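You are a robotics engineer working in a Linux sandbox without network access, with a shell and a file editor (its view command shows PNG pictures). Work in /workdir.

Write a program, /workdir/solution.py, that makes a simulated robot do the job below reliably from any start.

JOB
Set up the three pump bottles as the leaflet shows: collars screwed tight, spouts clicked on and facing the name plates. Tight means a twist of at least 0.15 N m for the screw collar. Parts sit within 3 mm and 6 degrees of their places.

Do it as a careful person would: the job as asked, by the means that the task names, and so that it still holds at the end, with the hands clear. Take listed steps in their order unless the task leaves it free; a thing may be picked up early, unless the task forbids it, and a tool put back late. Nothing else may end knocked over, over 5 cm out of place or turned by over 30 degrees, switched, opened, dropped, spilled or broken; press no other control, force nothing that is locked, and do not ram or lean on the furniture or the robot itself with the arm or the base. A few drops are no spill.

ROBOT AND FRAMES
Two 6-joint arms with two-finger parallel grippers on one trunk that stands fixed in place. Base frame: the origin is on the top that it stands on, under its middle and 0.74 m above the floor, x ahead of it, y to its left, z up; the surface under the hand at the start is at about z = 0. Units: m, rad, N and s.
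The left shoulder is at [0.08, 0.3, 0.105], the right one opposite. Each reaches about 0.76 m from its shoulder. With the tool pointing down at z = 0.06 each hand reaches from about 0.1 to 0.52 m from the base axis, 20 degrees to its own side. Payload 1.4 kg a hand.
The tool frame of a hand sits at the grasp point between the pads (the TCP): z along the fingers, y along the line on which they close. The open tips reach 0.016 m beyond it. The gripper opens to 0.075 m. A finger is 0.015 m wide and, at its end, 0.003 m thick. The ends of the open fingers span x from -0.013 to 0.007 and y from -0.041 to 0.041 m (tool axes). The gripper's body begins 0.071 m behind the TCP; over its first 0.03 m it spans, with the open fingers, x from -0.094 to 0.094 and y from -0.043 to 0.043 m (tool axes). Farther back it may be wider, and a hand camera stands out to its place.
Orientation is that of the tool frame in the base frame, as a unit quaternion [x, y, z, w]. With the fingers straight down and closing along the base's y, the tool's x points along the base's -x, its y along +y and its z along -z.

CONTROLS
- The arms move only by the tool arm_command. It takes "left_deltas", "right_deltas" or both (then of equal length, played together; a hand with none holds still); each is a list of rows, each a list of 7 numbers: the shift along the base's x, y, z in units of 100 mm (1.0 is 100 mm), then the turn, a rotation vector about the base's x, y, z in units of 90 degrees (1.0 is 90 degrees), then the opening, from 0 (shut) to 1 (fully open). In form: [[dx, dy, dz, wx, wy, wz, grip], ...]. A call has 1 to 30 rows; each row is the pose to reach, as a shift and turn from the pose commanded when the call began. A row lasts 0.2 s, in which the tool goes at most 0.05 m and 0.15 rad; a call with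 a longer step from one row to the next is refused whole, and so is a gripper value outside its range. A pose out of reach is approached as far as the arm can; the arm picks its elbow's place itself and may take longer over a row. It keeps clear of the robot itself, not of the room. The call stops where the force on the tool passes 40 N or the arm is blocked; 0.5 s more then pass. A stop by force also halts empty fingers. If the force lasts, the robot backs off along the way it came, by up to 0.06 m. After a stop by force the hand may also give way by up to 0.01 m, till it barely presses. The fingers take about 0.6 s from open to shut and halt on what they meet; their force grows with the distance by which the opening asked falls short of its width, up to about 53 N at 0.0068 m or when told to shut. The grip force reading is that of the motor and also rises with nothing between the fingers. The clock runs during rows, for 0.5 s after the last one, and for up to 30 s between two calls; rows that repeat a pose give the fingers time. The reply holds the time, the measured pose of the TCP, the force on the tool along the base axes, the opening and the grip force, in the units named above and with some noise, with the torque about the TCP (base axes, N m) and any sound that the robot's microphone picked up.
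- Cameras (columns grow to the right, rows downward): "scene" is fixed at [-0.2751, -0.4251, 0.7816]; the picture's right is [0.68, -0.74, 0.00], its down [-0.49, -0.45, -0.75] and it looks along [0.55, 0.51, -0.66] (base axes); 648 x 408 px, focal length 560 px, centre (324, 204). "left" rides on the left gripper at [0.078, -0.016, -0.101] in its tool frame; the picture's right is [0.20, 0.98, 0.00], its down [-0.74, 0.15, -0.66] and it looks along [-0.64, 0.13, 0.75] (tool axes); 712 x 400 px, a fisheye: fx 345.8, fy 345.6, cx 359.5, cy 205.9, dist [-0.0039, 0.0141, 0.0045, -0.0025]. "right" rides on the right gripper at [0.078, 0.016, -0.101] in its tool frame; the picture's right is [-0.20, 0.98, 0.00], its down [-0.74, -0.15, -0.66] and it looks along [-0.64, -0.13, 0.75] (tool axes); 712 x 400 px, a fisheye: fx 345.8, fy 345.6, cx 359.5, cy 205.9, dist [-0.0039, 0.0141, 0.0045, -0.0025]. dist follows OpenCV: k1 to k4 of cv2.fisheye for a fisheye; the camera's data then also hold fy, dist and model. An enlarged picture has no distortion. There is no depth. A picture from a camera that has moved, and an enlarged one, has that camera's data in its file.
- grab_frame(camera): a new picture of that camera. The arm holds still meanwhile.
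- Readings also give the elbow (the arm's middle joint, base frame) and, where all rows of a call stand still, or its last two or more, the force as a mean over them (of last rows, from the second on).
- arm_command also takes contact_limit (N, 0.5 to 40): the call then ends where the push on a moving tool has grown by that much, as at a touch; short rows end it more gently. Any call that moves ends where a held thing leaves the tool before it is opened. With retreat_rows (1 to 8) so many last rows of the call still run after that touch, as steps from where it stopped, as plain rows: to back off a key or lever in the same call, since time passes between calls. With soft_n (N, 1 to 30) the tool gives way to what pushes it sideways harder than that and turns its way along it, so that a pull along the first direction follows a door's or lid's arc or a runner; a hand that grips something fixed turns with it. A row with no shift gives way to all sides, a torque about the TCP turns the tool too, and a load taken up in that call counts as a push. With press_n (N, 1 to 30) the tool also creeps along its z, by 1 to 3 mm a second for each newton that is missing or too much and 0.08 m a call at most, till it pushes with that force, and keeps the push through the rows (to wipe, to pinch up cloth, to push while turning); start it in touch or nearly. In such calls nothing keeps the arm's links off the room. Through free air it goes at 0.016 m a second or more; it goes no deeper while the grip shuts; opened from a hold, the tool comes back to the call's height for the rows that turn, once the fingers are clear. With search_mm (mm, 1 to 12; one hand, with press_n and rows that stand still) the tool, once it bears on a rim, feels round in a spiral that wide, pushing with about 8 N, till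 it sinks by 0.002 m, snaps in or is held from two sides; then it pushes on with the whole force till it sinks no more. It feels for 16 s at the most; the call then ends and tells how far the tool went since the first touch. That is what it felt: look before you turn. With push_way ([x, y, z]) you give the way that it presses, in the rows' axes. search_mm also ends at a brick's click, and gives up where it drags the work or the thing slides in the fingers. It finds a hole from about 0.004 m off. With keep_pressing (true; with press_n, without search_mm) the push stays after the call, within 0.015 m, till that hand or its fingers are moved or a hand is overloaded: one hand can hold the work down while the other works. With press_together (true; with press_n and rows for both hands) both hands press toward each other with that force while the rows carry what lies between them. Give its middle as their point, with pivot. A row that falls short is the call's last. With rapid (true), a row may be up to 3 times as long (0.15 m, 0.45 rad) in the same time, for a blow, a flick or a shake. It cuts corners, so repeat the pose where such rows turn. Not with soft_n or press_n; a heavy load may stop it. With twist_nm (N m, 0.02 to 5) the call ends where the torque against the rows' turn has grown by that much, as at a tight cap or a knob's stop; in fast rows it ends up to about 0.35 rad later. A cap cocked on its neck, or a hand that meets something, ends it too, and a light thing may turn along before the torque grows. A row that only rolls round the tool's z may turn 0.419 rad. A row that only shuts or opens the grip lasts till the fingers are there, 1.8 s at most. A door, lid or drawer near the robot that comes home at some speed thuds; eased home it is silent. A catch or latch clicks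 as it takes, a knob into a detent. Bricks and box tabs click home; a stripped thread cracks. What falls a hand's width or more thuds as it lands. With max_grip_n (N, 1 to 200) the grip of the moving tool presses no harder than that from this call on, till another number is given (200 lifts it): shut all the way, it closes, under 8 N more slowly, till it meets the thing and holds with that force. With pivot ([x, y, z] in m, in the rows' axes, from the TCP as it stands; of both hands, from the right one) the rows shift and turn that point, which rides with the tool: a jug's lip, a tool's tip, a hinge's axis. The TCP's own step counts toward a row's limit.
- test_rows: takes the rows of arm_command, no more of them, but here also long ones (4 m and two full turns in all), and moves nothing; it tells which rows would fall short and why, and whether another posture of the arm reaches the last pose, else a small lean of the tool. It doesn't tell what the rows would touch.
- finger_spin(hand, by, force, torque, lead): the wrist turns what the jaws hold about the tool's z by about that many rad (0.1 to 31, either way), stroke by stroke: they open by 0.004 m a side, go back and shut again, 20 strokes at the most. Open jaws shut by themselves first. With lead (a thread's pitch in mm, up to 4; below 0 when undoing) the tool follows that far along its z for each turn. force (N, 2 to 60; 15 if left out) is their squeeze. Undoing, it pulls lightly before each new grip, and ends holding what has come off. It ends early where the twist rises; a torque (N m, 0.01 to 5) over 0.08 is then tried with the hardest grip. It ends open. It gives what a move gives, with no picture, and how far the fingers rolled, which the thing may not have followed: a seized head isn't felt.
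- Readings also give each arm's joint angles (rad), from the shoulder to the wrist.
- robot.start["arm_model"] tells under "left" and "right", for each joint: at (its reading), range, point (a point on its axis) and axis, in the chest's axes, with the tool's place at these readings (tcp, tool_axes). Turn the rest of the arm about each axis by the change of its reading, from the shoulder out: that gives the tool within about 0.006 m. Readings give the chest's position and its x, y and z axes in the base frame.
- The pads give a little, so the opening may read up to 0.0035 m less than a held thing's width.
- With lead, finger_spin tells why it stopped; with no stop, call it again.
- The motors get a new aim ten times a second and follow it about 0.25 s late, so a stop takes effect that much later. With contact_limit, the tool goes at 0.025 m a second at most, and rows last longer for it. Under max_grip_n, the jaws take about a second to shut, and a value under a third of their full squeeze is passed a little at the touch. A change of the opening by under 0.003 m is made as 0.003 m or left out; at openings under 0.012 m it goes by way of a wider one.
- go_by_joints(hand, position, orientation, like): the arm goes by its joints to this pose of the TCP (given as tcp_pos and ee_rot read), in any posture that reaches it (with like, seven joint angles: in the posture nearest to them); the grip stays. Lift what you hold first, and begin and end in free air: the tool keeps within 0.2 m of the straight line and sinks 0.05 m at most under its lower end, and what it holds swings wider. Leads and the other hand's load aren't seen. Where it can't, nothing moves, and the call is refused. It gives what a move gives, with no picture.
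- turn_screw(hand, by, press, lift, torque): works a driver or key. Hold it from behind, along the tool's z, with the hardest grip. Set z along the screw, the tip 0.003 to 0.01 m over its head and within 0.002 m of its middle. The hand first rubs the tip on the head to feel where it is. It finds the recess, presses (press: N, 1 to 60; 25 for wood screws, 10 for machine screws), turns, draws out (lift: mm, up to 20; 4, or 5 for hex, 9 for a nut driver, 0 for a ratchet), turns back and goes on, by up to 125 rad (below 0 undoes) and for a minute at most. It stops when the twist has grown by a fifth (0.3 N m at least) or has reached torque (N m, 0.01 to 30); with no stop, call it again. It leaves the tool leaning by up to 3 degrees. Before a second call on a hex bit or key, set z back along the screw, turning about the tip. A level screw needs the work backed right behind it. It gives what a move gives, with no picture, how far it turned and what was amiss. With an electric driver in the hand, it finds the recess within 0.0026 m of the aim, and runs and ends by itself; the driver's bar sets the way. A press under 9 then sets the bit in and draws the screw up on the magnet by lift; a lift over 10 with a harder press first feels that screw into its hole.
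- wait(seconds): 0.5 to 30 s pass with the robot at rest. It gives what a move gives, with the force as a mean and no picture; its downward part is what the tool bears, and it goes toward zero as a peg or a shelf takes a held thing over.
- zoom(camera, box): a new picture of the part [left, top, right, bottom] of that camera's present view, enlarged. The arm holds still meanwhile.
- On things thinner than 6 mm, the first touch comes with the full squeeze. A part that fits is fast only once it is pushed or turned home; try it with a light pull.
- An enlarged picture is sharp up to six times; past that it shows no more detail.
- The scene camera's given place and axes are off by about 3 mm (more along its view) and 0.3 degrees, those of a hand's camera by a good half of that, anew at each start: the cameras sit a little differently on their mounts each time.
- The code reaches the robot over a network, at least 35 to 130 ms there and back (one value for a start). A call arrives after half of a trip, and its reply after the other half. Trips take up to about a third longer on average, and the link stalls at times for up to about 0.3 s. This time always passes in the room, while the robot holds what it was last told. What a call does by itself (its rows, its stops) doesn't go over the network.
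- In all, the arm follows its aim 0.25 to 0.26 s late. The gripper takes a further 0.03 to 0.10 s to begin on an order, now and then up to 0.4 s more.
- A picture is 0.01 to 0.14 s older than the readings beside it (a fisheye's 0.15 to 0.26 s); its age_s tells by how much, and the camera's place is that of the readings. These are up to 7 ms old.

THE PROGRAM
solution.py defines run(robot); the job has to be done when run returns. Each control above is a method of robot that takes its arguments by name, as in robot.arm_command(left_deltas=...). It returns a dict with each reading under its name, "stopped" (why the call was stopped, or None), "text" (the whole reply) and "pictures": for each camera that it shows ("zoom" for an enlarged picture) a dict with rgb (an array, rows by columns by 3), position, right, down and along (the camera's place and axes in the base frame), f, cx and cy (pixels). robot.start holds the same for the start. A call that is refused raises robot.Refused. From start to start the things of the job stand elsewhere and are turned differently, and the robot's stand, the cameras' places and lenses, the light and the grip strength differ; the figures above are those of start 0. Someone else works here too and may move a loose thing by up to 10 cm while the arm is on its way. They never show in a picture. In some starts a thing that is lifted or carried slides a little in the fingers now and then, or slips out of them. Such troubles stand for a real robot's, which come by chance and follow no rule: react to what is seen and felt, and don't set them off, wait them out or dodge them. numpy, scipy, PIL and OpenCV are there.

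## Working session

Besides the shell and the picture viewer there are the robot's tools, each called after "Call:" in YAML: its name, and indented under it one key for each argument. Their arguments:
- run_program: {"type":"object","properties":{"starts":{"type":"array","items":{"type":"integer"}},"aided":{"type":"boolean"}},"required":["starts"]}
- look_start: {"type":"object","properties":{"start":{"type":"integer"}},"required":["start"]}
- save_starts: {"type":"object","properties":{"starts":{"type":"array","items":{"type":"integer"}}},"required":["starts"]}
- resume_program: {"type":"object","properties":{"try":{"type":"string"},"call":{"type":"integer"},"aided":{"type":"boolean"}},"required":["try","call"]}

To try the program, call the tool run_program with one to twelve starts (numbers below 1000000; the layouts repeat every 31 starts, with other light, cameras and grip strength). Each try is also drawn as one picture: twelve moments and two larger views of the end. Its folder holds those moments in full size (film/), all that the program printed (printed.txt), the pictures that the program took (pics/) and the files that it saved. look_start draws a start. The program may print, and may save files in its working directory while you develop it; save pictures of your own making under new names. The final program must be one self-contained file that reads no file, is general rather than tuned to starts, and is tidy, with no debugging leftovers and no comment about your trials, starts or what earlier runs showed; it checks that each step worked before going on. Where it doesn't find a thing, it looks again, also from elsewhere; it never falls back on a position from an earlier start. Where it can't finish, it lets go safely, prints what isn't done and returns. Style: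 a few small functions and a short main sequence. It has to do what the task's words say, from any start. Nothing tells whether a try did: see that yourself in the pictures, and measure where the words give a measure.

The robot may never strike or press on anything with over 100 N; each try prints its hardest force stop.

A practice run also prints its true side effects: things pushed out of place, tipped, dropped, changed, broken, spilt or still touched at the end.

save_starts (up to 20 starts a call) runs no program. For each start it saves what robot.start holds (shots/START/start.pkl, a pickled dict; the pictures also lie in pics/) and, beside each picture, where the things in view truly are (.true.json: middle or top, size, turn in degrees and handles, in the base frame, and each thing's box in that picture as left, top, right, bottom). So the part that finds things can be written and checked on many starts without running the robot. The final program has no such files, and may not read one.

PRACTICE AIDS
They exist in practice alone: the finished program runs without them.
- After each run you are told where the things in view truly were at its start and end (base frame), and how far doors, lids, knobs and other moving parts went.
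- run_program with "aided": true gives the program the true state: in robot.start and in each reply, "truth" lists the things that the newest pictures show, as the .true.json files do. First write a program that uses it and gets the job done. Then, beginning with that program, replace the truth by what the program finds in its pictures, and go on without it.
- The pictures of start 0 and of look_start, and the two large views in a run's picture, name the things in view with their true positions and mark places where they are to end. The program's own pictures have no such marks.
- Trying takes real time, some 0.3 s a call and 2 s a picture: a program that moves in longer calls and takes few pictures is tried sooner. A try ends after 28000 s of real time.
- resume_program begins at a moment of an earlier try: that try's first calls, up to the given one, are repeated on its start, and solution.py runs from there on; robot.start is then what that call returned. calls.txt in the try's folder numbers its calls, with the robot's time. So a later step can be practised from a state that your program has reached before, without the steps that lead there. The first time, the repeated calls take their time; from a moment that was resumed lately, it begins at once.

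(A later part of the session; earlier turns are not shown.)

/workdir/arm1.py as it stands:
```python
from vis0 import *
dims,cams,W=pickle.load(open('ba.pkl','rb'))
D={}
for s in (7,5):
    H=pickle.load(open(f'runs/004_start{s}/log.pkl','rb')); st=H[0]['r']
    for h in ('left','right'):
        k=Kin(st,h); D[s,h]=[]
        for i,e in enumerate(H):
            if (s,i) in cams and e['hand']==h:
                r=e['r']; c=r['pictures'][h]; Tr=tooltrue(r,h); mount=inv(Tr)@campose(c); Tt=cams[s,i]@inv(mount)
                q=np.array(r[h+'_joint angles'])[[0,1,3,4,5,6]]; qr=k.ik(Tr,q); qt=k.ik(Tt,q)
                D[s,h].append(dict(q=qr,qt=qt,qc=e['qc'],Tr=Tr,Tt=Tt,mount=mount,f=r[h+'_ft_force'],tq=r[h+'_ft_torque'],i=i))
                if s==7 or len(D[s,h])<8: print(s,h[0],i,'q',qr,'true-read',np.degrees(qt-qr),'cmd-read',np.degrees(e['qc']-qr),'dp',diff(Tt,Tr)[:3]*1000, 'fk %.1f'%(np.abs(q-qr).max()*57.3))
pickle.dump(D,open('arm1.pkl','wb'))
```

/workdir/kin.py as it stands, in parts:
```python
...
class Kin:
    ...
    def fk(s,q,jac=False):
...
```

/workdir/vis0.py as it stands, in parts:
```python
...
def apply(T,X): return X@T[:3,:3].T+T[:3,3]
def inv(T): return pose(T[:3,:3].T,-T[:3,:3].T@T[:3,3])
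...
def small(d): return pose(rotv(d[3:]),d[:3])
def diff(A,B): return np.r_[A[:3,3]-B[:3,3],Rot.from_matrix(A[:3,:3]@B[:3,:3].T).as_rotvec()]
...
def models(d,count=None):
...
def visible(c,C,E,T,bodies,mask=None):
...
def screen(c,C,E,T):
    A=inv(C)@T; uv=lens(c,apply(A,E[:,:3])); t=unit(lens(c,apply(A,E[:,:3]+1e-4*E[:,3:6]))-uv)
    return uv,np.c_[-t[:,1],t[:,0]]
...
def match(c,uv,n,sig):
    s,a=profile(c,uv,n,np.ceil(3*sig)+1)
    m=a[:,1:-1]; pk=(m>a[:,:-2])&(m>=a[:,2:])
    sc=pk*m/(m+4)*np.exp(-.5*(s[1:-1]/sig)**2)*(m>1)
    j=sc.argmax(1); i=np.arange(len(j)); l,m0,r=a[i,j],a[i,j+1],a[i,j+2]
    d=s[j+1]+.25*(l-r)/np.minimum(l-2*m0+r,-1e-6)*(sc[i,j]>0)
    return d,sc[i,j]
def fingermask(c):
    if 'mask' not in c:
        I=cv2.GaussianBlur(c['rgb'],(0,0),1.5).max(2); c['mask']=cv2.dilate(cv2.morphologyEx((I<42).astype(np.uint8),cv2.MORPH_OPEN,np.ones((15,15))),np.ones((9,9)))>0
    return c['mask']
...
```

```bash
cd /workdir; python3 - <<'EOF'
import pickle
H=pickle.load(open('runs/004_start7/log.pkl','rb'))
for e in H[8:13]: print(e['tag'],list(e['r']),e['r']['text'][:100].replace('\n',' | '))
print({k:v for k,v in H[11]['r']['pictures']['left'].items() if k!='rgb'})
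print(H[10]['r']['text'])
EOF
sed -i "s/r=e\['r'\]; c=r\['pictures'\]\[h\];/c=e['r']['pictures'][h]; r=H[i-1]['r'];/" arm1.py; python3 arm1.py
```

```text
pic ['stopped', 'text', 'time', 'left_tcp_pos', 'left_ee_rot', 'left_ft_force', 'left_mean force', 'left_ft_torque', 'left_grip_width', 'left_gripper_force', 'left_joint angles', 'left_elbow', 'right_tcp_pos', 'right_ee_rot', 'right_ft_force', 'right_mean force', 'right_ft_torque', 'right_grip_width', 'right_gripper_force', 'right_joint angles', 'right_elbow', 'chest position', 'chest axes', 'pictures'] time: 15.3 | left_tcp_pos: [0.3064, 0.0896, 0.1686] | left_ee_rot: [-0.347, 0.932, -0.09, 0.057] | left_ft
pic ['stopped', 'text', 'taken', 'pictures'] taken
rows ['stopped', 'text', 'time', 'left_tcp_pos', 'left_ee_rot', 'left_ft_force', 'left_ft_torque', 'left_grip_width', 'left_gripper_force', 'left_joint angles', 'left_elbow', 'right_tcp_pos', 'right_ee_rot', 'right_ft_force', 'right_ft_torque', 'right_grip_width', 'right_gripper_force', 'right_joint angles', 'right_elbow', "left joints allow a turn about the tool's z of", 'chest position', 'chest axes', 'pictures'] time: 21.1 | left_tcp_pos: [0.3248, 0.0719, 0.1891] | left_ee_rot: [0.652, 0.725, 0.003, 0.223] | left_ft_
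pic ['stopped', 'text', 'time', 'left_tcp_pos', 'left_ee_rot', 'left_ft_force', 'left_mean force', 'left_ft_torque', 'left_grip_width', 'left_gripper_force', 'left_joint angles', 'left_elbow', 'right_tcp_pos', 'right_ee_rot', 'right_ft_force', 'right_mean force', 'right_ft_torque', 'right_grip_width', 'right_gripper_force', 'right_joint angles', 'right_elbow', 'chest position', 'chest axes', 'pictures'] time: 22.2 | left_tcp_pos: [0.325, 0.0718, 0.1893] | left_ee_rot: [0.654, 0.723, 0.004, 0.223] | left_ft_f
pic ['stopped', 'text', 'taken', 'pictures'] taken
7 l 9 q [0.57 0.05 1.62 1.26 1.55 1.28] true-read [-1.28  4.12 -4.36  5.11 -0.23 -2.44] cmd-read [ 0.16  0.54  0.61  0.43 -0.55  0.58] dp [ 1.81  7.19 -3.02] fk 0.1
7 l 12 q [ 0.81  0.03  1.58  1.09  1.61 -0.67] true-read [ 0.68  2.53 -0.71  2.79  2.62 -2.17] cmd-read [ 0.38 -1.1  -1.07 -0.89  0.53 -0.45] dp [  0.08   6.75 -11.49] fk 0.1
7 l 15 q [0.64 0.39 1.17 1.46 1.57 0.86] true-read [-1.77  3.86 -4.53  5.08 -0.71 -4.04] cmd-read [-0.35  0.98 -0.7   0.39 -0.61  0.73] dp [ 3.03 11.76 -3.63] fk 0.2
7 l 18 q [ 0.8  -0.07  1.49  1.46  1.54  1.03] true-read [-3.38  2.49 -1.34  3.5  -1.18 -5.34] cmd-read [ 0.54 -1.06  1.13 -1.39 -0.64  0.82] dp [ 5.43 15.41 -6.37] fk 0.1
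7 l 21 q [ 0.92 -0.16  1.62  1.18  1.5   0.92] true-read [-3.42  2.25 -0.76  3.37 -1.74 -5.22] cmd-read [ 0.43 -1.12  1.22 -1.31 -0.69 -0.42] dp [  7.61  15.29 -11.75] fk 0.1
7 l 24 q [ 1.05  0.02  1.63  1.28  1.57 -0.33] true-read [-3.03  2.44 -1.57  3.94 -0.9  -4.83] cmd-read [ 0.49  0.83 -0.72  0.78  0.61 -0.69] dp [ 9.14 14.95 -4.17] fk 0.1
7 l 27 q [0.84 0.23 1.4  1.35 1.56 1.44] true-read [-2.09  4.49 -5.56  6.39 -0.85 -4.04] cmd-read [-0.21  0.93 -0.95  0.58 -0.56  0.89] dp [ 4.99 10.84 -2.3 ] fk 0.1
7 l 32 q [0.83 0.25 1.38 1.36 1.56 1.44] true-read [-1.85  5.14 -6.81  7.31 -0.78 -3.7 ] cmd-read [-0.29  0.89 -0.78  0.3  -0.54  0.33] dp [ 4.68  9.41 -0.99] fk 0.1
7 l 37 q [0.84 0.25 1.38 1.36 1.56 1.45] true-read [-1.48  1.65 -4.18  6.35 -1.2  -4.33] cmd-read [ 0.25 -0.37  1.02 -0.14 -0.42  0.83] dp [-4.28 13.79  8.03] fk 0.0
7 l 44 q [1.05 0.32 1.19 1.36 1.56 0.48] true-read [-0.3   2.66 -2.97  5.    1.84 -2.1 ] cmd-read [ 0.33  0.99 -0.88 -0.08 -0.51 -0.59] dp [ 2.91 12.36 -4.94] fk 0.1
7 l 47 q [ 0.8   0.3   1.14  1.45  1.57 -0.37] true-read [-1.91  3.6  -3.6   4.86 -1.07 -4.11] cmd-read [-0.22 -1.55 -0.59  0.69  0.62 -0.43] dp [ 5.09 11.13 -6.19] fk 0.1
7 l 50 q [0.85 0.1  1.33 1.26 1.53 0.77] true-read [-2.86  2.63 -1.69  3.86 -1.45 -4.85] cmd-read [ 0.27 -1.14  0.7  -0.89 -0.55  0.62] dp [  7.39  15.74 -10.89] fk 0.1
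7 l 53 q [0.67 0.02 1.49 1.31 1.53 0.54] true-read [-2.13  3.21 -2.33  3.76 -1.17 -4.34] cmd-read [-0.21 -1.16  0.69  0.91  0.58 -0.58] dp [ 3.26 11.15 -6.78] fk 0.1
7 l 56 q [ 0.63 -0.16  1.82  1.15  1.52  0.95] true-read [-2.64  3.15 -1.69  3.13 -1.4  -4.96] cmd-read [-0.29 -1.37  1.11 -0.92 -0.57  0.8 ] dp [ 2.53 11.78 -7.89] fk 0.1
7 l 59 q [ 0.78 -0.17  1.72  1.29  1.52  0.75] true-read [-3.32  2.72 -1.25  3.2  -1.32 -5.15] cmd-read [ 0.19 -0.71 -0.93  0.75  0.1  -0.82] dp [ 5.25 14.24 -6.74] fk 0.1
7 l 62 q [0.87 0.08 1.58 1.39 1.56 0.03] true-read [-2.71  2.96 -2.25  3.85 -0.68 -4.51] cmd-read [ 0.51  0.92 -1.14  0.9   0.55 -0.33] dp [ 7.24 13.22 -2.19] fk 0.1
7 l 67 q [0.87 0.08 1.58 1.39 1.56 0.03] true-read [-2.69  2.93 -2.17  3.77 -0.74 -4.64] cmd-read [-0.04  0.04  0.03  0.77  0.57 -0.62] dp [ 7.1  13.04 -2.45] fk 0.1
7 l 72 q [0.88 0.08 1.58 1.38 1.56 0.03] true-read [-2.81  2.86 -2.21  3.81 -0.75 -4.68] cmd-read [ 0.48  1.23 -1.45  0.95  0.67  0.25] dp [ 7.57 13.47 -2.  ] fk 0.1
7 l 79 q [ 0.88 -0.15  1.85  0.89  1.5   1.32] true-read [-0.17  1.77 -3.31  5.76  0.31 -3.18] cmd-read [-0.36 -0.68  0.32 -0.69 -0.8   0.45] dp [-4.47  9.43 -1.38] fk 0.1
7 l 83 q [ 0.94 -0.19  1.9   0.94  1.65 -1.36] true-read [-0.25  2.83 -0.7   2.92  2.04 -3.22] cmd-read [ 0.33 -1.05  0.91  0.5   0.52 -0.62] dp [  3.61   7.93 -12.61] fk 0.1
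7 l 86 q [0.99 0.23 1.35 1.29 1.55 1.07] true-read [ 0.34  4.63 -7.18  8.36  2.23 -1.01] cmd-read [ 0.34  1.28 -1.29  0.89 -0.59  0.62] dp [0.02 8.47 0.5 ] fk 0.1
7 l 89 q [0.99 0.3  1.15 1.43 1.56 0.01] true-read [-2.51  2.71 -2.52  4.54 -0.97 -4.4 ] cmd-read [ 0.33  0.84 -0.59  0.45  0.47 -0.66] dp [ 8.67 15.6  -5.69] fk 0.2
7 l 92 q [ 1.02  0.32  1.11  1.46  1.58 -0.7 ] true-read [-2.32  2.96 -2.95  4.92 -0.73 -4.16] cmd-read [ 0.31  0.91 -0.59  0.56  0.47 -0.79] dp [ 8.81 13.94 -6.19] fk 0.1
7 l 95 q [ 0.96  0.17  1.48  1.19  1.59 -0.42] true-read [-2.24  2.97 -2.39  4.39 -1.06 -4.54] cmd-read [-0.27 -1.33  0.76 -0.8   0.14  0.68] dp [ 7.2  13.11 -7.18] fk 0.1
7 l 98 q [0.74 0.16 1.45 1.29 1.55 1.42] true-read [-1.78  4.95 -7.28  7.97 -1.47 -3.59] cmd-read [-0.39  0.23 -0.8   0.53 -0.63  0.48] dp [1.56 8.52 2.31] fk 0.1
7 l 103 q [0.74 0.16 1.42 1.31 1.55 1.42] true-read [-2.02  5.65 -7.28  7.59 -1.2  -3.86] cmd-read [-0.4   0.62 -1.19  0.83 -0.74  0.33] dp [ 4.86  8.72 -2.06] fk 0.1
7 l 108 q [0.74 0.16 1.43 1.31 1.55 1.42] true-read [-1.95  5.46 -7.09  7.51 -0.99 -3.82] cmd-read [-0.34  0.13  0.93 -0.94 -0.68  0.38] dp [ 4.57  9.16 -1.91] fk 0.0
7 l 115 q [ 0.96  0.17  1.38  1.43  1.58 -0.62] true-read [-2.52  2.89 -2.29  4.28 -0.74 -4.33] cmd-read [ 0.29 -0.57 -0.82  0.48  0.53 -0.68] dp [ 7.86 13.2  -4.65] fk 0.1
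7 r 121 q [0.89 0.14 1.36 1.42 1.57 0.26] true-read [-0.79  2.4  -2.24  2.9   2.58 -1.85] cmd-read [ 0.51  0.82 -0.91  0.45 -0.36  0.58] dp [ 8.76 -9.98 -3.06] fk 0.1
7 r 124 q [ 1.06  0.04  1.56  1.18  1.6  -0.84] true-read [-0.94  2.25 -1.68  2.83  1.97 -2.01] cmd-read [ 0.39 -1.07  0.87 -0.74  0.66 -0.59] dp [ 9.   -8.68 -4.29] fk 0.1
7 r 127 q [0.88 0.59 0.89 1.42 1.56 1.16] true-read [ 0.32 -1.59  1.    1.23  3.12 -1.6 ] cmd-read [-0.42  0.91 -0.79  0.33 -0.75  0.49] dp [ -1.14 -12.63   3.79] fk 0.2
7 r 130 q [0.92 0.   1.58 1.15 1.52 1.06] true-read [ 0.93  4.47 -7.47  8.05  4.41 -0.52] cmd-read [ 0.6  -0.45  0.17 -0.6  -0.56 -0.23] dp [ 4.1  -6.88  3.22] fk 0.1
7 r 133 q [ 0.88  0.35  1.22  1.41  1.58 -1.35] true-read [ 0.02  2.72 -3.01  3.62  2.32 -1.44] cmd-read [-0.28  1.02 -1.12  0.63  0.67 -0.56] dp [ 4.17 -5.56 -2.62] fk 0.1
7 r 136 q [ 0.79  0.1   1.48  1.05  1.62 -0.88] true-read [-0.03  2.81 -2.45  3.01  1.88 -1.56] cmd-read [-0.39 -1.4   1.01 -0.77  0.61  0.63] dp [ 4.59 -4.37 -6.48] fk 0.1
7 r 139 q [0.6  0.45 1.07 1.44 1.56 1.42] true-read [-0.2   2.33 -3.31  3.51  2.34 -1.75] cmd-read [-0.51  0.91 -0.81  0.36 -0.74  0.3 ] dp [ 2.19 -8.73 -3.96] fk 0.3
7 r 144 q [0.6  0.48 1.03 1.45 1.56 1.42] true-read [-0.31  3.13 -4.22  4.15  2.36 -1.64] cmd-read [-0.62  0.84 -0.69  0.32 -0.78 -0.06] dp [ 3.28 -9.1  -5.91] fk 0.3
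7 r 149 q [0.6  0.48 1.05 1.45 1.56 1.42] true-read [-0.52  3.18 -3.94  3.93  2.37 -1.72] cmd-read [-0.17 -1.04  0.96 -0.8  -0.73  0.33] dp [  4.39 -10.18  -7.09] fk 0.1
7 r 156 q [ 0.78  0.19  1.47  1.45  1.56 -0.69] true-read [-0.5   2.73 -2.4   2.8   2.32 -1.56] cmd-read [ 0.39 -1.36  1.04 -0.59  0.65 -0.48] dp [ 7.08 -7.3  -1.06] fk 0.2
7 r 159 q [0.78 0.05 1.46 1.25 1.55 0.49] true-read [-0.76  2.46 -1.93  2.72  2.28 -1.87] cmd-read [ 0.1  -0.79 -0.5  -0.59 -0.59  0.46] dp [ 7.43 -9.8  -6.64] fk 0.2
7 r 162 q [0.9  0.24 1.29 1.22 1.55 0.26] true-read [-0.75  2.66 -2.84  3.46  2.12 -1.75] cmd-read [ 0.4   0.95 -1.35 -0.48  0.27 -0.59] dp [ 8.33 -9.4  -5.53] fk 0.1
7 r 165 q [ 1.07 -0.26  1.93  1.17  1.61 -0.89] true-read [-1.39  1.97 -0.79  1.97  1.93 -2.41] cmd-read [ 0.2  -0.62  0.7  -0.53  0.53 -0.86] dp [ 9.18 -9.31 -3.17] fk 0.1
7 r 168 q [ 0.95  0.09  1.38  1.29  1.61 -1.19] true-read [-0.28  2.23 -1.89  2.99  2.01 -1.73] cmd-read [-0.3   1.19 -1.67  0.96  0.49 -0.63] dp [ 5.15 -6.44 -4.31] fk 0.1
7 r 171 q [0.96 0.42 1.12 1.36 1.56 0.41] true-read [-0.77  2.95 -3.69  3.97  2.59 -1.88] cmd-read [ 0.31  1.16 -1.28  0.77 -0.25  0.7 ] dp [  9.93 -10.33  -4.1 ] fk 0.2
7 r 174 q [ 1.04  0.12  1.57  1.26  1.58 -0.4 ] true-read [-0.95  2.44 -1.94  2.82  2.24 -1.95] cmd-read [ 0.28 -1.21  1.13 -0.95  0.49 -0.8 ] dp [ 9.78 -8.87 -2.84] fk 0.1
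7 r 179 q [ 1.04  0.12  1.57  1.25  1.58 -0.4 ] true-read [-0.89  2.33 -1.89  2.83  2.29 -1.95] cmd-read [ 0.51 -0.11 -0.2  -0.7   0.58 -0.26] dp [ 9.54 -8.99 -2.48] fk 0.1
7 r 184 q [ 1.04  0.11  1.57  1.25  1.58 -0.4 ] true-read [-0.66  2.53 -2.01  2.81  2.28 -1.87] cmd-read [-0.03 -1.22  1.06 -0.77  0.41 -0.85] dp [ 8.74 -7.68 -2.95] fk 0.1
7 r 191 q [0.73 0.21 1.51 1.13 1.55 1.15] true-read [ 0.32  4.57 -7.99  8.3   3.42 -1.8 ] cmd-read [-0.38  0.83 -0.99 -0.8  -0.68  0.77] dp [ 3.81 -7.95  3.65] fk 0.2
7 r 194 q [ 0.97 -0.23  1.86  1.02  1.59 -0.28] true-read [-1.31  2.21 -1.12  2.08  1.64 -2.29] cmd-read [ 0.57 -0.81  0.78 -0.65  0.68 -0.63] dp [ 9.16 -9.28 -5.6 ] fk 0.1
7 r 197 q [1.01 0.21 1.3  1.27 1.57 0.14] true-read [-0.88  2.29 -2.21  3.08  2.4  -2.05] cmd-read [ 0.43  1.17 -1.6   0.9  -0.52  0.62] dp [ 10.14 -10.21  -4.85] fk 0.1
7 r 200 q [ 0.92 -0.23  1.81  1.05  1.63 -0.82] true-read [-0.68  2.31 -1.16  2.04  1.61 -2.02] cmd-read [-0.24 -1.19  1.35 -1.08  0.84 -0.52] dp [ 6.58 -6.4  -5.65] fk 0.1
7 r 203 q [ 0.8   0.23  1.38  1.31  1.61 -1.33] true-read [ 0.03  2.64 -2.61  3.24  2.34 -1.44] cmd-read [-0.44  0.97 -1.38  0.86 -0.5  -0.73] dp [ 4.21 -5.4  -2.93] fk 0.1
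7 r 206 q [ 0.94 -0.24  2.    0.88  1.64 -1.06] true-read [-1.07  2.51 -1.31  2.07  1.62 -2.18] cmd-read [ 0.8  -0.84  0.92 -0.68  1.09  0.94] dp [ 8.03 -7.72 -5.88] fk 0.1
7 r 209 q [ 0.7   0.03  1.69  1.    1.62 -0.72] true-read [ 0.11  2.83 -2.48  2.85  2.24 -1.39] cmd-read [-0.24  0.72 -1.12  0.52 -0.42  0.7 ] dp [ 4.45 -4.82 -3.92] fk 0.1
7 r 214 q [ 0.7   0.04  1.66  1.02  1.62 -0.72] true-read [-0.04  2.76 -2.25  2.59  2.09 -1.55] cmd-read [-0.21  0.53 -0.92  0.63 -0.44  0.57] dp [ 4.94 -5.1  -4.62] fk 0.1
7 r 219 q [ 0.7   0.04  1.66  1.02  1.62 -0.72] true-read [-0.04  2.81 -2.41  2.87  2.08 -1.54] cmd-read [-0.25  0.41  0.96 -1.01 -0.59  0.48] dp [ 4.58 -5.43 -4.38] fk 0.2
7 r 226 q [ 1.06  0.03  1.66  1.06  1.59 -0.13] true-read [-1.07  2.3  -1.69  2.63  2.19 -2.22] cmd-read [ 0.4  -1.03  0.56  0.82 -0.56  0.53] dp [10.79 -9.58 -5.01] fk 0.1
5 l 9 q [0.57 0.04 1.62 1.26 1.56 1.28] true-read [ 1.26 -1.66  1.84 -3.4   2.54  0.84] cmd-read [ 0.2   1.13  0.43  0.66 -0.65  0.48] dp [ 4.96 -3.16  0.48] fk 0.1
5 l 12 q [ 0.81  0.02  1.58  1.08  1.61 -0.67] true-read [ 2.93  0.38 -0.83 -2.13  4.06  2.31] cmd-read [ 0.15 -0.59 -1.13 -0.55  0.33 -0.79] dp [  1.74 -13.68   7.34] fk 0.1
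5 l 15 q [0.64 0.39 1.17 1.46 1.57 0.86] true-read [ 1.67 -1.39  2.33 -4.07  2.8   0.87] cmd-read [-0.41  1.03 -0.89  0.45 -0.53  0.78] dp [ 4.58 -7.42 -2.58] fk 0.1
5 l 18 q [ 0.8  -0.07  1.5   1.45  1.53  1.03] true-read [ 2.24 -0.66  0.81 -3.31  3.33  1.63] cmd-read [ 0.53 -0.86  0.67 -0.6  -0.37  0.87] dp [ 5.55 -8.99 -0.06] fk 0.2
5 l 21 q [ 0.92 -0.17  1.63  1.17  1.5   0.92] true-read [ 2.44 -0.01  0.18 -3.2   3.9   1.65] cmd-read [ 0.43 -0.81  0.67 -0.76 -0.33 -0.52] dp [  4.94 -11.59   2.64] fk 0.1
5 l 24 q [ 1.05  0.02  1.63  1.29  1.57 -0.33] true-read [ 1.64 -0.29 -0.9  -1.87  1.84  1.24] cmd-read [ 0.41  0.64 -0.85  0.38  0.65 -0.52] dp [  1.94 -11.34   6.24] fk 0.1
5 l 27 q [0.84 0.23 1.4  1.35 1.56 1.45] true-read [ 1.97 -1.22  1.91 -3.85  2.86  1.13] cmd-read [-0.35  0.95 -0.91  0.47 -0.49  0.59] dp [ 1.95 -8.82 -1.52] fk 0.1
5 r 121 q [0.89 0.14 1.36 1.42 1.57 0.26] true-read [-1.71  4.82 -4.54  6.12  2.17 -1.98] cmd-read [ 0.48  0.91 -0.97  0.68 -0.39  0.65] dp [  9.67 -14.8   -5.24] fk 0.1
5 r 124 q [ 1.06  0.04  1.55  1.19  1.6  -0.84] true-read [-2.56  4.24 -3.17  5.8   1.19 -2.86] cmd-read [ 0.45 -1.18  1.03 -1.01  0.85 -0.4 ] dp [ 12.68 -17.13 -10.  ] fk 0.0
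5 r 127 q [0.88 0.58 0.9  1.42 1.56 1.16] true-read [ 0.76  0.5  -3.14  4.54  3.54 -0.1 ] cmd-read [-0.39  1.08 -0.89  0.41 -0.78  0.52] dp [ -2.85 -10.68   6.13] fk 0.2
5 r 130 q [0.92 0.01 1.58 1.15 1.53 1.06] true-read [ 1.5   0.09 -0.06  4.05  5.22 -0.29] cmd-read [ 0.32 -1.    0.55 -0.66 -0.7  -0.47] dp [ -4.28 -16.68  -8.21] fk 0.1
5 r 133 q [ 0.88  0.34  1.22  1.41  1.58 -1.36] true-read [-1.44  5.16 -5.81  7.13  1.76 -2.06] cmd-read [-0.34  1.2  -1.18  0.73  0.74 -0.37] dp [  7.87 -13.88  -6.68] fk 0.1
5 r 136 q [ 0.79  0.1   1.49  1.05  1.61 -0.89] true-read [-1.28  4.96 -4.45  6.07  1.02 -2.18] cmd-read [-0.33 -1.13  0.78 -0.8   0.79  0.81] dp [  6.68 -11.04 -13.3 ] fk 0.1
5 r 139 q [0.6  0.45 1.08 1.43 1.56 1.42] true-read [ 0.25  4.12 -7.4   7.32  1.3  -2.16] cmd-read [-0.4   1.12 -0.93  0.51 -0.69  0.56] dp [-3.79 -5.36  1.68] fk 0.1Traceback (most recent call last):
  File "<stdin>", line 4, in <module>
KeyError: 'left'
```

```bash
cd /workdir; cat > arm2.py <<'EOF'
from vis0 import *
D=pickle.load(open('arm1.pkl','rb'))
dims,cams,W=pickle.load(open('ba.pkl','rb')); M=models(dims)
S=np.array([1e3]*3+[57.3]*3)
np.set_printoptions(precision=1,formatter={'float':lambda x:'%5.1f'%x})
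for (s,h),d in D.items():
    H=pickle.load(open(f'runs/004_start{s}/log.pkl','rb'))
    for e in d:
        c=H[e['i']]['r']['pictures'][h]; C=cams[s,e['i']]; bodies=[(M[o][1],T) for o,T,_ in W[s]]; sc=[]
        for o,T,_ in W[s][:2]:
            k=visible(c,C,M[o][0],T,bodies,fingermask(c)); sc+=[len(k),100*(match(c,*screen(c,C,M[o][0][k],T),.7)[1]>.15).mean() if len(k) else 0]
        e['sc']=sc
        if h=='left': print(s,h[0],'%3d'%e['i'],np.array(e['q'])*57.3,'world',diff(e['Tt'],e['Tr'])*S,'tool',diff(inv(e['Tr'])@e['Tt'],np.eye(4))*S,[int(x) for x in sc])
pickle.dump(D,open('arm1.pkl','wb'))
EOF
python3 arm2.py
```

```text
7 l   9 [ 32.5   2.8  92.6  72.4  89.0  73.4] world [  1.8   7.2  -3.0   2.7   4.0  -1.2] tool [ -6.0   4.8   2.3  -4.6   1.5   1.1] [147, 48, 210, 40]
7 l  12 [ 46.3   1.8  90.3  62.2  92.3 -38.5] world [  0.1   6.7 -11.5   5.7   0.9  -1.6] tool [ 10.0  -2.4   8.4   1.1   5.0   3.1] [415, 49, 0, 0]
7 l  15 [ 36.6  22.5  66.8  83.5  90.0  49.2] world [  3.0  11.8  -3.6   2.3   3.8  -2.3] tool [ -5.3  11.1   3.0  -2.8   3.4   2.2] [242, 93, 209, 77]
7 l  18 [ 46.1  -3.9  85.5  83.7  88.0  59.2] world [  5.4  15.4  -6.4   3.1   3.2  -2.1] tool [ -8.2  15.0   3.8  -3.5   2.9   1.8] [489, 95, 221, 76]
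7 l  21 [ 52.6  -9.4  93.0  67.5  86.2  52.6] world [  7.6  15.3 -11.7   3.9   2.2  -2.0] tool [ -5.1  19.3   5.6  -3.4   3.1   1.8] [489, 97, 183, 67]
7 l  24 [ 60.3   1.1  93.5  73.6  90.0 -18.9] world [  9.1  15.0  -4.2   4.0   2.6  -1.9] tool [ 13.6  11.6   2.4   2.1   4.3   1.8] [438, 96, 84, 91]
7 l  27 [ 48.1  13.2  80.5  77.5  89.5  82.8] world [  5.0  10.8  -2.3   3.6   3.9  -2.0] tool [-10.2   6.4   1.4  -5.1   1.5   1.9] [384, 71, 189, 57]
7 l  32 [ 47.4  14.2  79.1  78.0  89.4  82.6] world [  4.7   9.4  -1.0   3.8   4.1  -1.9] tool [ -9.2   5.1   0.3  -5.4   1.5   1.7] [366, 67, 190, 52]
7 l  37 [ 47.9  14.2  78.9  78.1  89.4  83.1] world [ -4.3  13.8   8.0   2.3   3.0  -3.0] tool [ -4.5  12.3 -10.0  -3.6   1.6   2.8] [403, 39, 210, 35]
7 l  44 [ 60.0  18.3  67.9  78.1  89.6  27.5] world [  2.9  12.4  -4.9   5.2   0.4  -1.3] tool [  5.1  12.5   2.2  -3.8   3.4   1.8] [444, 59, 192, 29]
7 l  47 [ 45.7  17.3  65.6  83.2  90.2 -21.4] world [  5.1  11.1  -6.2   3.2   3.6  -2.3] tool [  9.5   8.5   5.0   2.6   4.2   2.2] [462, 81, 52, 100]
7 l  50 [ 48.7   5.5  76.3  72.4  87.7  44.1] world [  7.4  15.7 -10.9   3.7   2.6  -2.2] tool [ -3.4  19.3   6.1  -2.9   3.7   2.0] [457, 97, 222, 92]
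7 l  53 [ 38.3   1.3  85.1  75.2  87.8  31.1] world [  3.3  11.1  -6.8   2.7   3.5  -2.4] tool [ -0.3  12.6   4.7  -1.7   4.2   2.1] [492, 93, 167, 91]
7 l  56 [ 35.9  -9.4 104.1  65.9  87.3  54.5] world [  2.5  11.8  -7.9   2.5   3.5  -2.5] tool [ -5.0  12.4   5.3  -3.1   3.2   2.2] [372, 95, 219, 83]
7 l  59 [ 44.9  -9.8  98.8  73.9  87.3  43.2] world [  5.3  14.2  -6.7   3.0   3.2  -2.0] tool [ -3.7  15.7   3.9  -2.6   3.7   1.7] [522, 91, 159, 77]
7 l  62 [ 50.0   4.6  90.4  79.4  89.4   1.9] world [  7.2  13.2  -2.2   3.1   3.3  -1.8] tool [  5.2  14.2   1.5   0.5   4.5   1.7] [497, 83, 185, 85]
7 l  67 [ 49.8   4.5  90.3  79.4  89.4   1.5] world [  7.1  13.0  -2.5   3.0   3.3  -2.0] tool [  5.2  14.0   1.7   0.6   4.5   1.9] [463, 82, 174, 89]
7 l  72 [ 50.3   4.7  90.3  79.4  89.3   1.6] world [  7.6  13.5  -2.0   3.0   3.2  -1.9] tool [  5.3  14.6   1.3   0.6   4.4   1.8] [466, 85, 176, 86]
7 l  79 [ 50.4  -8.5 105.9  51.3  85.7  75.5] world [ -4.5   9.4  -1.4   4.2   1.2  -2.4] tool [  0.2   9.6  -4.3  -4.1   0.8   2.7] [485, 49, 191, 19]
7 l  83 [ 53.9 -11.0 108.6  54.0  94.3 -78.2] world [  3.6   7.9 -12.6   6.2   0.5  -1.7] tool [  8.7  -8.1   9.6   4.6   3.0   3.5] [439, 74, 21, 100]
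7 l  86 [ 56.5  13.3  77.5  74.1  88.9  61.5] world [  0.0   8.5   0.5   6.2   1.2  -0.9] tool [ -0.9   8.1  -2.4  -6.1   0.9   1.3] [489, 47, 199, 26]
7 l  89 [ 56.5  17.4  65.6  81.7  89.5   0.5] world [  8.7  15.6  -5.7   3.8   2.6  -2.0] tool [  9.3  15.9   3.2   0.5   4.7   1.9] [471, 94, 93, 100]
7 l  92 [ 58.5  18.4  63.6  83.5  90.7 -40.2] world [  8.8  13.9  -6.2   4.3   2.5  -1.9] tool [ 16.1   5.7   4.3   3.5   3.5   1.9] [351, 91, 0, 0]
7 l  95 [ 55.2   9.9  84.8  68.1  91.0 -24.3] world [  7.2  13.1  -7.2   4.1   2.8  -2.4] tool [ 13.2   8.6   5.1   2.7   4.2   2.4] [433, 91, 17, 100]
7 l  98 [ 42.6   9.4  82.9  73.9  88.8  81.4] world [  1.6   8.5   2.3   3.1   4.6  -2.0] tool [ -6.6   5.0  -3.5  -5.3   2.1   1.6] [310, 47, 210, 42]
7 l 103 [ 42.6   9.3  81.5  75.1  88.9  81.5] world [  4.9   8.7  -2.1   3.6   4.7  -2.0] tool [ -9.2   4.2   1.2  -5.7   1.9   1.7] [299, 64, 211, 48]
7 l 108 [ 42.5   9.4  81.8  74.9  88.8  81.5] world [  4.6   9.2  -1.9   3.6   4.5  -2.0] tool [ -9.3   4.6   1.0  -5.6   1.7   1.7] [291, 66, 210, 50]
7 l 115 [ 55.3  10.0  79.3  81.8  90.4 -35.7] world [  7.9  13.2  -4.7   3.8   3.1  -1.9] tool [ 13.8   7.2   3.7   3.3   3.6   1.8] [426, 93, 40, 100]
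5 l   9 [ 32.5   2.2  92.8  72.2  89.1  73.6] world [  5.0  -3.2   0.5   0.1  -3.9   0.2] tool [ -1.7  -5.6   0.8   2.5  -3.0   0.4] [1, 100, 217, 74]
5 l  12 [ 46.5   1.3  90.4  61.8  92.5 -38.1] world [  1.7 -13.7   7.3  -0.4  -3.7   1.0] tool [-15.4   1.8  -2.0  -3.8  -0.6   0.1] [314, 75, 17, 82]
5 l  15 [ 36.7  22.5  67.0  83.4  89.9  49.2] world [  4.6  -7.4  -2.6   0.2  -4.1  -0.4] tool [ -2.6  -7.9   3.6   0.8  -4.0   0.7] [117, 97, 196, 88]
5 l  18 [ 46.1  -4.0  86.0  82.9  87.8  59.1] world [  5.5  -9.0  -0.1  -0.5  -4.1   0.3] tool [ -3.3  -9.6   2.8   1.4  -3.9   0.6] [400, 97, 219, 78]
5 l  21 [ 52.6  -9.7  93.5  67.0  85.8  52.8] world [  4.9 -11.6   2.6  -0.9  -3.8   1.0] tool [ -5.0 -11.2   3.9   0.8  -3.9   0.6] [484, 98, 153, 77]
5 l  24 [ 60.4   1.3  93.7  74.0  90.0 -19.0] world [  1.9 -11.3   6.2  -2.0  -2.8  -0.0] tool [-12.4   0.2  -4.1  -2.4  -2.5   0.3] [448, 69, 134, 30]
5 l  27 [ 48.3  13.2  80.4  77.6  89.4  83.1] world [  1.9  -8.8  -1.5  -0.7  -4.1  -0.3] tool [  3.5  -8.0   2.7   2.9  -2.8   0.8] [239, 95, 188, 73]
5 l  32 [ 47.7  14.2  79.3  77.9  89.5  83.2] world [  1.5  -8.6  -1.6  -0.7  -4.1  -0.3] tool [  3.8  -7.5   2.7   2.9  -2.8   0.7] [219, 94, 189, 73]
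5 l  37 [ 47.9  14.0  79.4  77.9  89.5  83.5] world [  3.3  -7.6  -1.5  -0.6  -4.0  -0.1] tool [  1.8  -7.8   2.7   2.8  -2.9   0.5] [223, 94, 193, 69]
5 l  44 [ 60.0  18.6  67.6  77.7  89.1  27.4] world [  3.9 -15.8  -0.6  -1.2  -3.8   0.4] tool [-11.1 -10.8   5.0  -1.1  -3.8   0.4] [453, 92, 197, 87]
5 l  47 [ 45.6  17.1  65.7  83.5  90.1 -21.3] world [  1.9 -14.7   3.6  -0.1  -3.9   0.3] tool [-14.8  -3.8  -0.7  -3.5  -1.6   0.4] [456, 80, 90, 26]
5 l  50 [ 48.6   5.6  76.1  72.4  87.5  44.0] world [  5.1 -11.0   4.8  -0.2  -3.6   0.9] tool [ -6.7 -11.2   0.9  -0.2  -3.7   0.5] [290, 91, 210, 33]
5 l  53 [ 38.5   1.4  84.7  75.8  88.1  31.3] world [  4.5  -7.9   7.2   0.3  -3.1   0.3] tool [ -6.9  -8.3  -4.1  -0.7  -3.0   0.5] [359, 94, 178, 28]
5 l  56 [ 35.8  -9.8 104.4  65.6  87.0  54.4] world [  5.0  -6.3   1.1   0.2  -4.1   0.1] tool [ -2.7  -7.5   1.7   1.2  -3.9   0.9] [131, 98, 177, 79]
5 l  59 [ 44.9 -10.4  98.9  74.0  87.2  42.9] world [  5.3  -9.9   0.3  -0.5  -4.2   0.4] tool [ -5.4  -9.3   3.1   0.3  -4.2   0.6] [522, 96, 175, 82]
5 l  62 [ 50.1   4.8  90.1  79.9  89.4   2.2] world [  4.9  -6.8   4.8  -0.8  -2.9  -0.3] tool [ -8.7  -1.0  -4.0  -1.6  -2.5   0.5] [393, 54, 175, 38]
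5 l  67 [ 49.9   4.8  90.0  79.9  89.5   1.7] world [  3.3  -7.8   4.4  -0.8  -3.0  -0.5] tool [ -8.4  -2.8  -3.6  -1.7  -2.6   0.7] [303, 65, 174, 39]
5 l  72 [ 50.3   5.0  90.0  80.0  89.4   1.6] world [  3.8 -11.4   2.8  -0.4  -3.6   0.1] tool [-11.2  -4.7  -1.8  -2.4  -2.7   0.2] [405, 73, 172, 24]
5 l  79 [ 50.0  -8.1 105.2  51.4  85.5  75.2] world [  2.8  -9.7   2.5  -0.7  -3.8   0.8] tool [  1.4  -9.8   2.9   2.2  -3.2   0.9] [374, 94, 160, 75]
5 l  83 [ 54.1 -11.2 108.8  54.0  94.5 -78.1] world [ -3.4 -16.5   9.4  -0.8  -3.7   1.0] tool [-14.9  11.6  -3.8  -3.3   2.0   0.1] [457, 99, 12, 100]
5 l  86 [ 56.6  13.6  77.2  74.4  88.9  61.7] world [  4.2 -12.0  -1.4  -1.0  -3.9   0.3] tool [ -2.9 -11.6   4.6   1.3  -3.8   0.5] [480, 96, 152, 75]
5 l  89 [ 56.7  17.5  65.8  81.6  89.5   0.5] world [  3.2  -6.3   4.6  -1.4  -3.3   0.1] tool [ -8.0  -0.9  -2.6  -1.9  -3.0   0.5] [522, 64, 109, 20]
5 l  92 [ 58.4  18.3  63.8  83.5  90.6 -40.2] world [ -0.1 -19.5   3.8  -0.8  -3.8   0.5] tool [-19.7   3.1   0.3  -3.9  -0.2   0.2] [522, 94, 0, 0]
5 l  95 [ 55.0  10.0  84.6  68.2  90.6 -24.4] world [  4.2  -4.4   6.6  -2.0  -2.0  -0.7] tool [ -6.6   4.1  -4.5  -1.3  -2.4   0.8] [445, 58, 71, 26]
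5 l  98 [ 42.5  10.6  83.2  73.7  88.6  81.4] world [  2.1  -7.4  -1.4  -0.3  -4.1  -0.2] tool [  3.0  -6.6   2.8   2.7  -2.9   0.8] [120, 94, 190, 82]
5 l 103 [ 42.4  10.4  81.9  74.8  88.5  81.3] world [  2.8  -8.0  -0.9  -0.3  -4.1  -0.2] tool [  2.8  -7.7   2.6   2.8  -2.9   0.8] [116, 89, 210, 77]
5 l 108 [ 42.4  10.5  82.0  74.7  88.6  81.3] world [  2.0  -7.3  -0.6  -0.2  -3.9  -0.1] tool [  3.0  -6.6   2.2   2.6  -2.9   0.8] [116, 92, 185, 87]
5 l 115 [ 55.2   9.5  79.4  81.7  90.3 -35.5] world [  0.5 -15.6   1.4  -1.3  -4.0   0.3] tool [-15.7   0.8   0.7  -4.0  -1.3   0.1] [430, 84, 86, 43]
```

```bash
cd /workdir; cat > arm3.py <<'EOF'
from vis0 import *
from scipy.optimize import least_squares
D=pickle.load(open('arm1.pkl','rb'))
S=np.array([1e3]*3+[57.3]*3)
np.set_printoptions(precision=1,formatter={'float':lambda x:'%5.2f'%x})
def grav(k,q):
    T,J,P=k.fk(q,True); A=J[3:].T
    pts=[((P[1]+P[2])/2,1.5,1),((P[2]+P[3])/2,1.0,2),((P[3]+P[4])/2,.45,3),(P[5],.4,4),(apply(T,np.array([-.04,0,-.1])),.7,5)]
    return np.array([sum(A[j]@np.cross(p-P[j],[0,0,-9.81*m]) for p,m,l in pts if l>=j) for j in range(6)])
def model(k,e,x):
    q=e['q']+x[:6]+x[6:12]*e['g']+x[24:30]*e['fr']
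    return small(x[18:24])@k.fk(q)@small(x[12:18])
if __name__=='__main__':
  for (s,h),d in D.items():
    k=Kin(pickle.load(open(f'shots/{s}/start.pkl','rb')),h)
    g=[e for e in d if e['sc'][1]>=80 and (e['sc'][3]>=65 or e['sc'][2]<20)]
    for e in d: e['g']=grav(k,e['q']); e['fr']=(e['qc']-e['q'])*57.3
    for name,sg in (('offs',[.1]*6+[1e-6]*6+[.002]*3+[.003]*3+[1e-6]*12),('grav',[.1]*6+[.02]*6+[.002]*3+[.003]*3+[1e-6]*12),('fric',[.1]*6+[.02]*6+[.002]*3+[.003]*3+[1e-6]*6+[.01]*6),('base',[.1]*6+[.02]*6+[.02]*3+[.05]*3+[.01]*3+[.05]*3+[.01]*6)):
        sg=np.array(sg)
        f=lambda z: np.concatenate([diff(e['Tt'],model(k,e,z*sg))*S/[.5,.5,.5,.15,.15,.15] for e in g]+[z])
        r=least_squares(f,np.zeros(30),loss='soft_l1'); x=r.x*sg
        R=np.array([diff(e['Tt'],model(k,e,x))*S for e in g])
        print(s,h,name,len(g),'rms',np.sqrt((R**2).mean(0)),'off',x[:6]*57.3,'mount',x[12:18]*S)
        if name!='offs': print('        grav',x[6:12]*57.3,'fr',x[24:]*57.3,'base',x[18:24]*S)
    print(np.mean([e['g'] for e in g],0),np.std([e['g'] for e in g],0))
EOF
python3 arm3.py
```

```text
7 left offs 16 rms [ 1.36  2.82  1.40  0.09  0.22  0.21] off [-2.43  2.06 -0.85  3.32 -0.75 -4.38] mount [-2.36  0.18 -1.31  0.22  0.23  0.00]
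7 left grav 16 rms [ 0.99  2.82  0.53  0.21  0.20  0.21] off [-2.42  3.20 -2.11  3.43 -0.49 -4.37] mount [-1.66 -0.11  0.44  0.54  0.26  0.00]
        grav [ 0.00 -0.16  0.12  0.79 -0.09  0.15] fr [-0.00 -0.00  0.00 -0.00  0.00 -0.00] base [ 0.00  0.00 -0.00 -0.00  0.00 -0.00]
7 left fric 16 rms [ 0.91  2.02  0.46  0.26  0.13  0.08] off [-2.32  3.11 -1.21  3.25 -0.53 -4.43] mount [-2.18 -0.54 -0.35  0.61  0.10  0.01]
        grav [-0.00 -0.14 -0.02  0.98 -0.04  0.12] fr [-0.66 -0.07  0.03  0.01  0.38 -0.08] base [ 0.00  0.00 -0.00 -0.00  0.00 -0.00]
7 left base 16 rms [ 0.26  0.29  0.17  0.06  0.05  0.05] off [-2.57  0.32 -0.89  4.75 -0.80 -1.92] mount [-1.80  0.23 -0.65  0.24  0.03  0.46]
        grav [ 0.00  0.05  0.11  0.31 -0.07  0.09] fr [-0.43 -0.08 -0.03 -0.04 -0.07 -0.13] base [ 7.46  1.61 -6.53 -0.18 -0.68 -2.25]
[ 0.00  6.10  5.32  0.45  0.01 -0.00] [ 0.00  1.37  0.15  0.17  0.03  0.00]
7 right offs 20 rms [ 1.32  1.97  2.52  0.17  0.22  0.22] off [-0.59  2.22 -0.66  1.67  2.29 -1.76] mount [-1.01 -1.12 -4.62 -0.07 -0.08  0.00]
7 right grav 20 rms [ 1.43  1.90  0.77  0.28  0.18  0.20] off [-0.67  3.80 -2.86  1.86  2.16 -1.84] mount [-0.49 -0.92 -6.16  0.14 -0.13  0.00]
        grav [-0.00 -0.20  0.39 -0.55  1.59 -0.13] fr [-0.00 -0.00  0.00  0.00 -0.00 -0.00] base [ 0.00  0.00  0.00 -0.00  0.00  0.00]
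7 right fric 20 rms [ 0.75  1.16  0.61  0.27  0.18  0.17] off [-0.69  3.59 -2.25  2.02  2.16 -1.98] mount [ 0.08  0.46 -4.65  0.10  0.01 -0.00]
        grav [ 0.00 -0.17  0.21 -0.31  0.70 -0.22] fr [-0.71 -0.10 -0.03  0.08 -0.29 -0.06] base [ 0.00  0.00  0.00 -0.00  0.00  0.00]
7 right base 20 rms [ 0.35  0.37  0.47  0.11  0.09  0.08] off [-1.35  0.60  0.35  2.81  2.05 -0.54] mount [-2.24 -0.53  1.40 -0.07 -0.06 -0.13]
        grav [-0.00  0.04 -0.00  0.34  0.53 -0.20] fr [-0.39 -0.13 -0.06 -0.02 -0.26 -0.05] base [ 4.62  0.89 -0.24  0.37 -0.98  1.84]
[ 0.00  6.67  5.45  0.52 -0.01  0.00] [ 0.00  1.61  0.22  0.20  0.03  0.01]
5 left offs 17 rms [ 1.77  1.60  0.88  0.25  0.34  0.19] off [ 2.98 -0.37  0.22 -2.79  3.66  2.23] mount [-4.11  3.50  1.73  0.15  0.30 -0.01]
5 left grav 17 rms [ 1.64  1.56  0.53  0.38  0.22  0.19] off [ 2.97 -1.09 -0.40 -2.81  3.63  2.21] mount [-4.17  3.19  1.08  0.10  0.26 -0.01]
        grav [ 0.00  0.09  0.18 -0.59  0.35  0.16] fr [-0.00  0.00  0.00  0.00  0.00 -0.00] base [-0.00 -0.00  0.00  0.00 -0.00  0.00]
5 left fric 17 rms [ 1.61  1.72  0.55  0.36  0.24  0.11] off [ 3.01 -1.19 -0.23 -2.75  3.63  2.29] mount [-5.09  2.96  1.96  0.10  0.16 -0.01]
        grav [-0.00  0.09  0.14 -0.31  0.13  0.04] fr [-0.23  0.03 -0.00 -0.04  0.22 -0.13] base [-0.00 -0.00  0.00  0.00 -0.00  0.00]
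5 left base 17 rms [ 0.26  0.28  0.46  0.06  0.12  0.06] off [ 1.49  0.34  0.17 -3.56  2.37 -0.18] mount [-4.44  1.76  4.87  0.12  0.21  0.02]
        grav [ 0.00  0.04  0.06  0.21  0.38  0.10] fr [-0.48 -0.03 -0.05 -0.10 -0.15 -0.16] base [-5.10 -7.09  5.32 -0.30 -0.80  1.22]
[ 0.00  6.24  5.43  0.50  0.03 -0.00] [ 0.00  1.56  0.21  0.18  0.03  0.01]
5 right offs 17 rms [ 1.26  3.75  2.80  0.24  0.29  0.29] off [-1.58  3.84 -1.73  4.66  1.74 -1.99] mount [-1.39 -4.17 -4.65 -0.05 -0.28  0.01]
5 right grav 17 rms [ 1.12  3.95  0.79  0.45  0.30  0.28] off [-1.57  5.91 -4.47  4.61  1.77 -2.00] mount [-1.16 -4.55 -7.08  0.05 -0.31  0.01]
        grav [-0.00 -0.33  0.60 -0.88  0.85 -0.24] fr [-0.00 -0.00  0.00 -0.00  0.00 -0.00] base [ 0.00  0.00  0.00 -0.00  0.00  0.00]
5 right fric 17 rms [ 0.85  3.48  0.84  0.46  0.31  0.12] off [-1.60  6.11 -3.59  5.19  1.72 -2.19] mount [ 0.46 -2.77 -4.39  0.03 -0.29  0.01]
        grav [-0.00 -0.30  0.23 -0.60  0.72  0.00] fr [-0.87 -0.07  0.05  0.02 -0.02 -0.00] base [ 0.00  0.00  0.00 -0.00  0.00  0.00]
5 right base 17 rms [ 0.35  0.38  0.30  0.12  0.12  0.07] off [-2.80  0.60  1.41  4.78  1.18 -0.04] mount [-0.16  0.34 -0.16 -0.03 -0.24 -0.01]
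        grav [-0.00  0.04 -0.05  0.40  0.42 -0.09] fr [-0.51 -0.07  0.00 -0.03 -0.19 -0.08] base [ 9.03 -0.90 -1.48 -0.49 -0.88  3.12]
[ 0.00  6.04  5.52  0.56 -0.02  0.00] [ 0.00  1.25  0.20  0.19  0.02  0.00]
```

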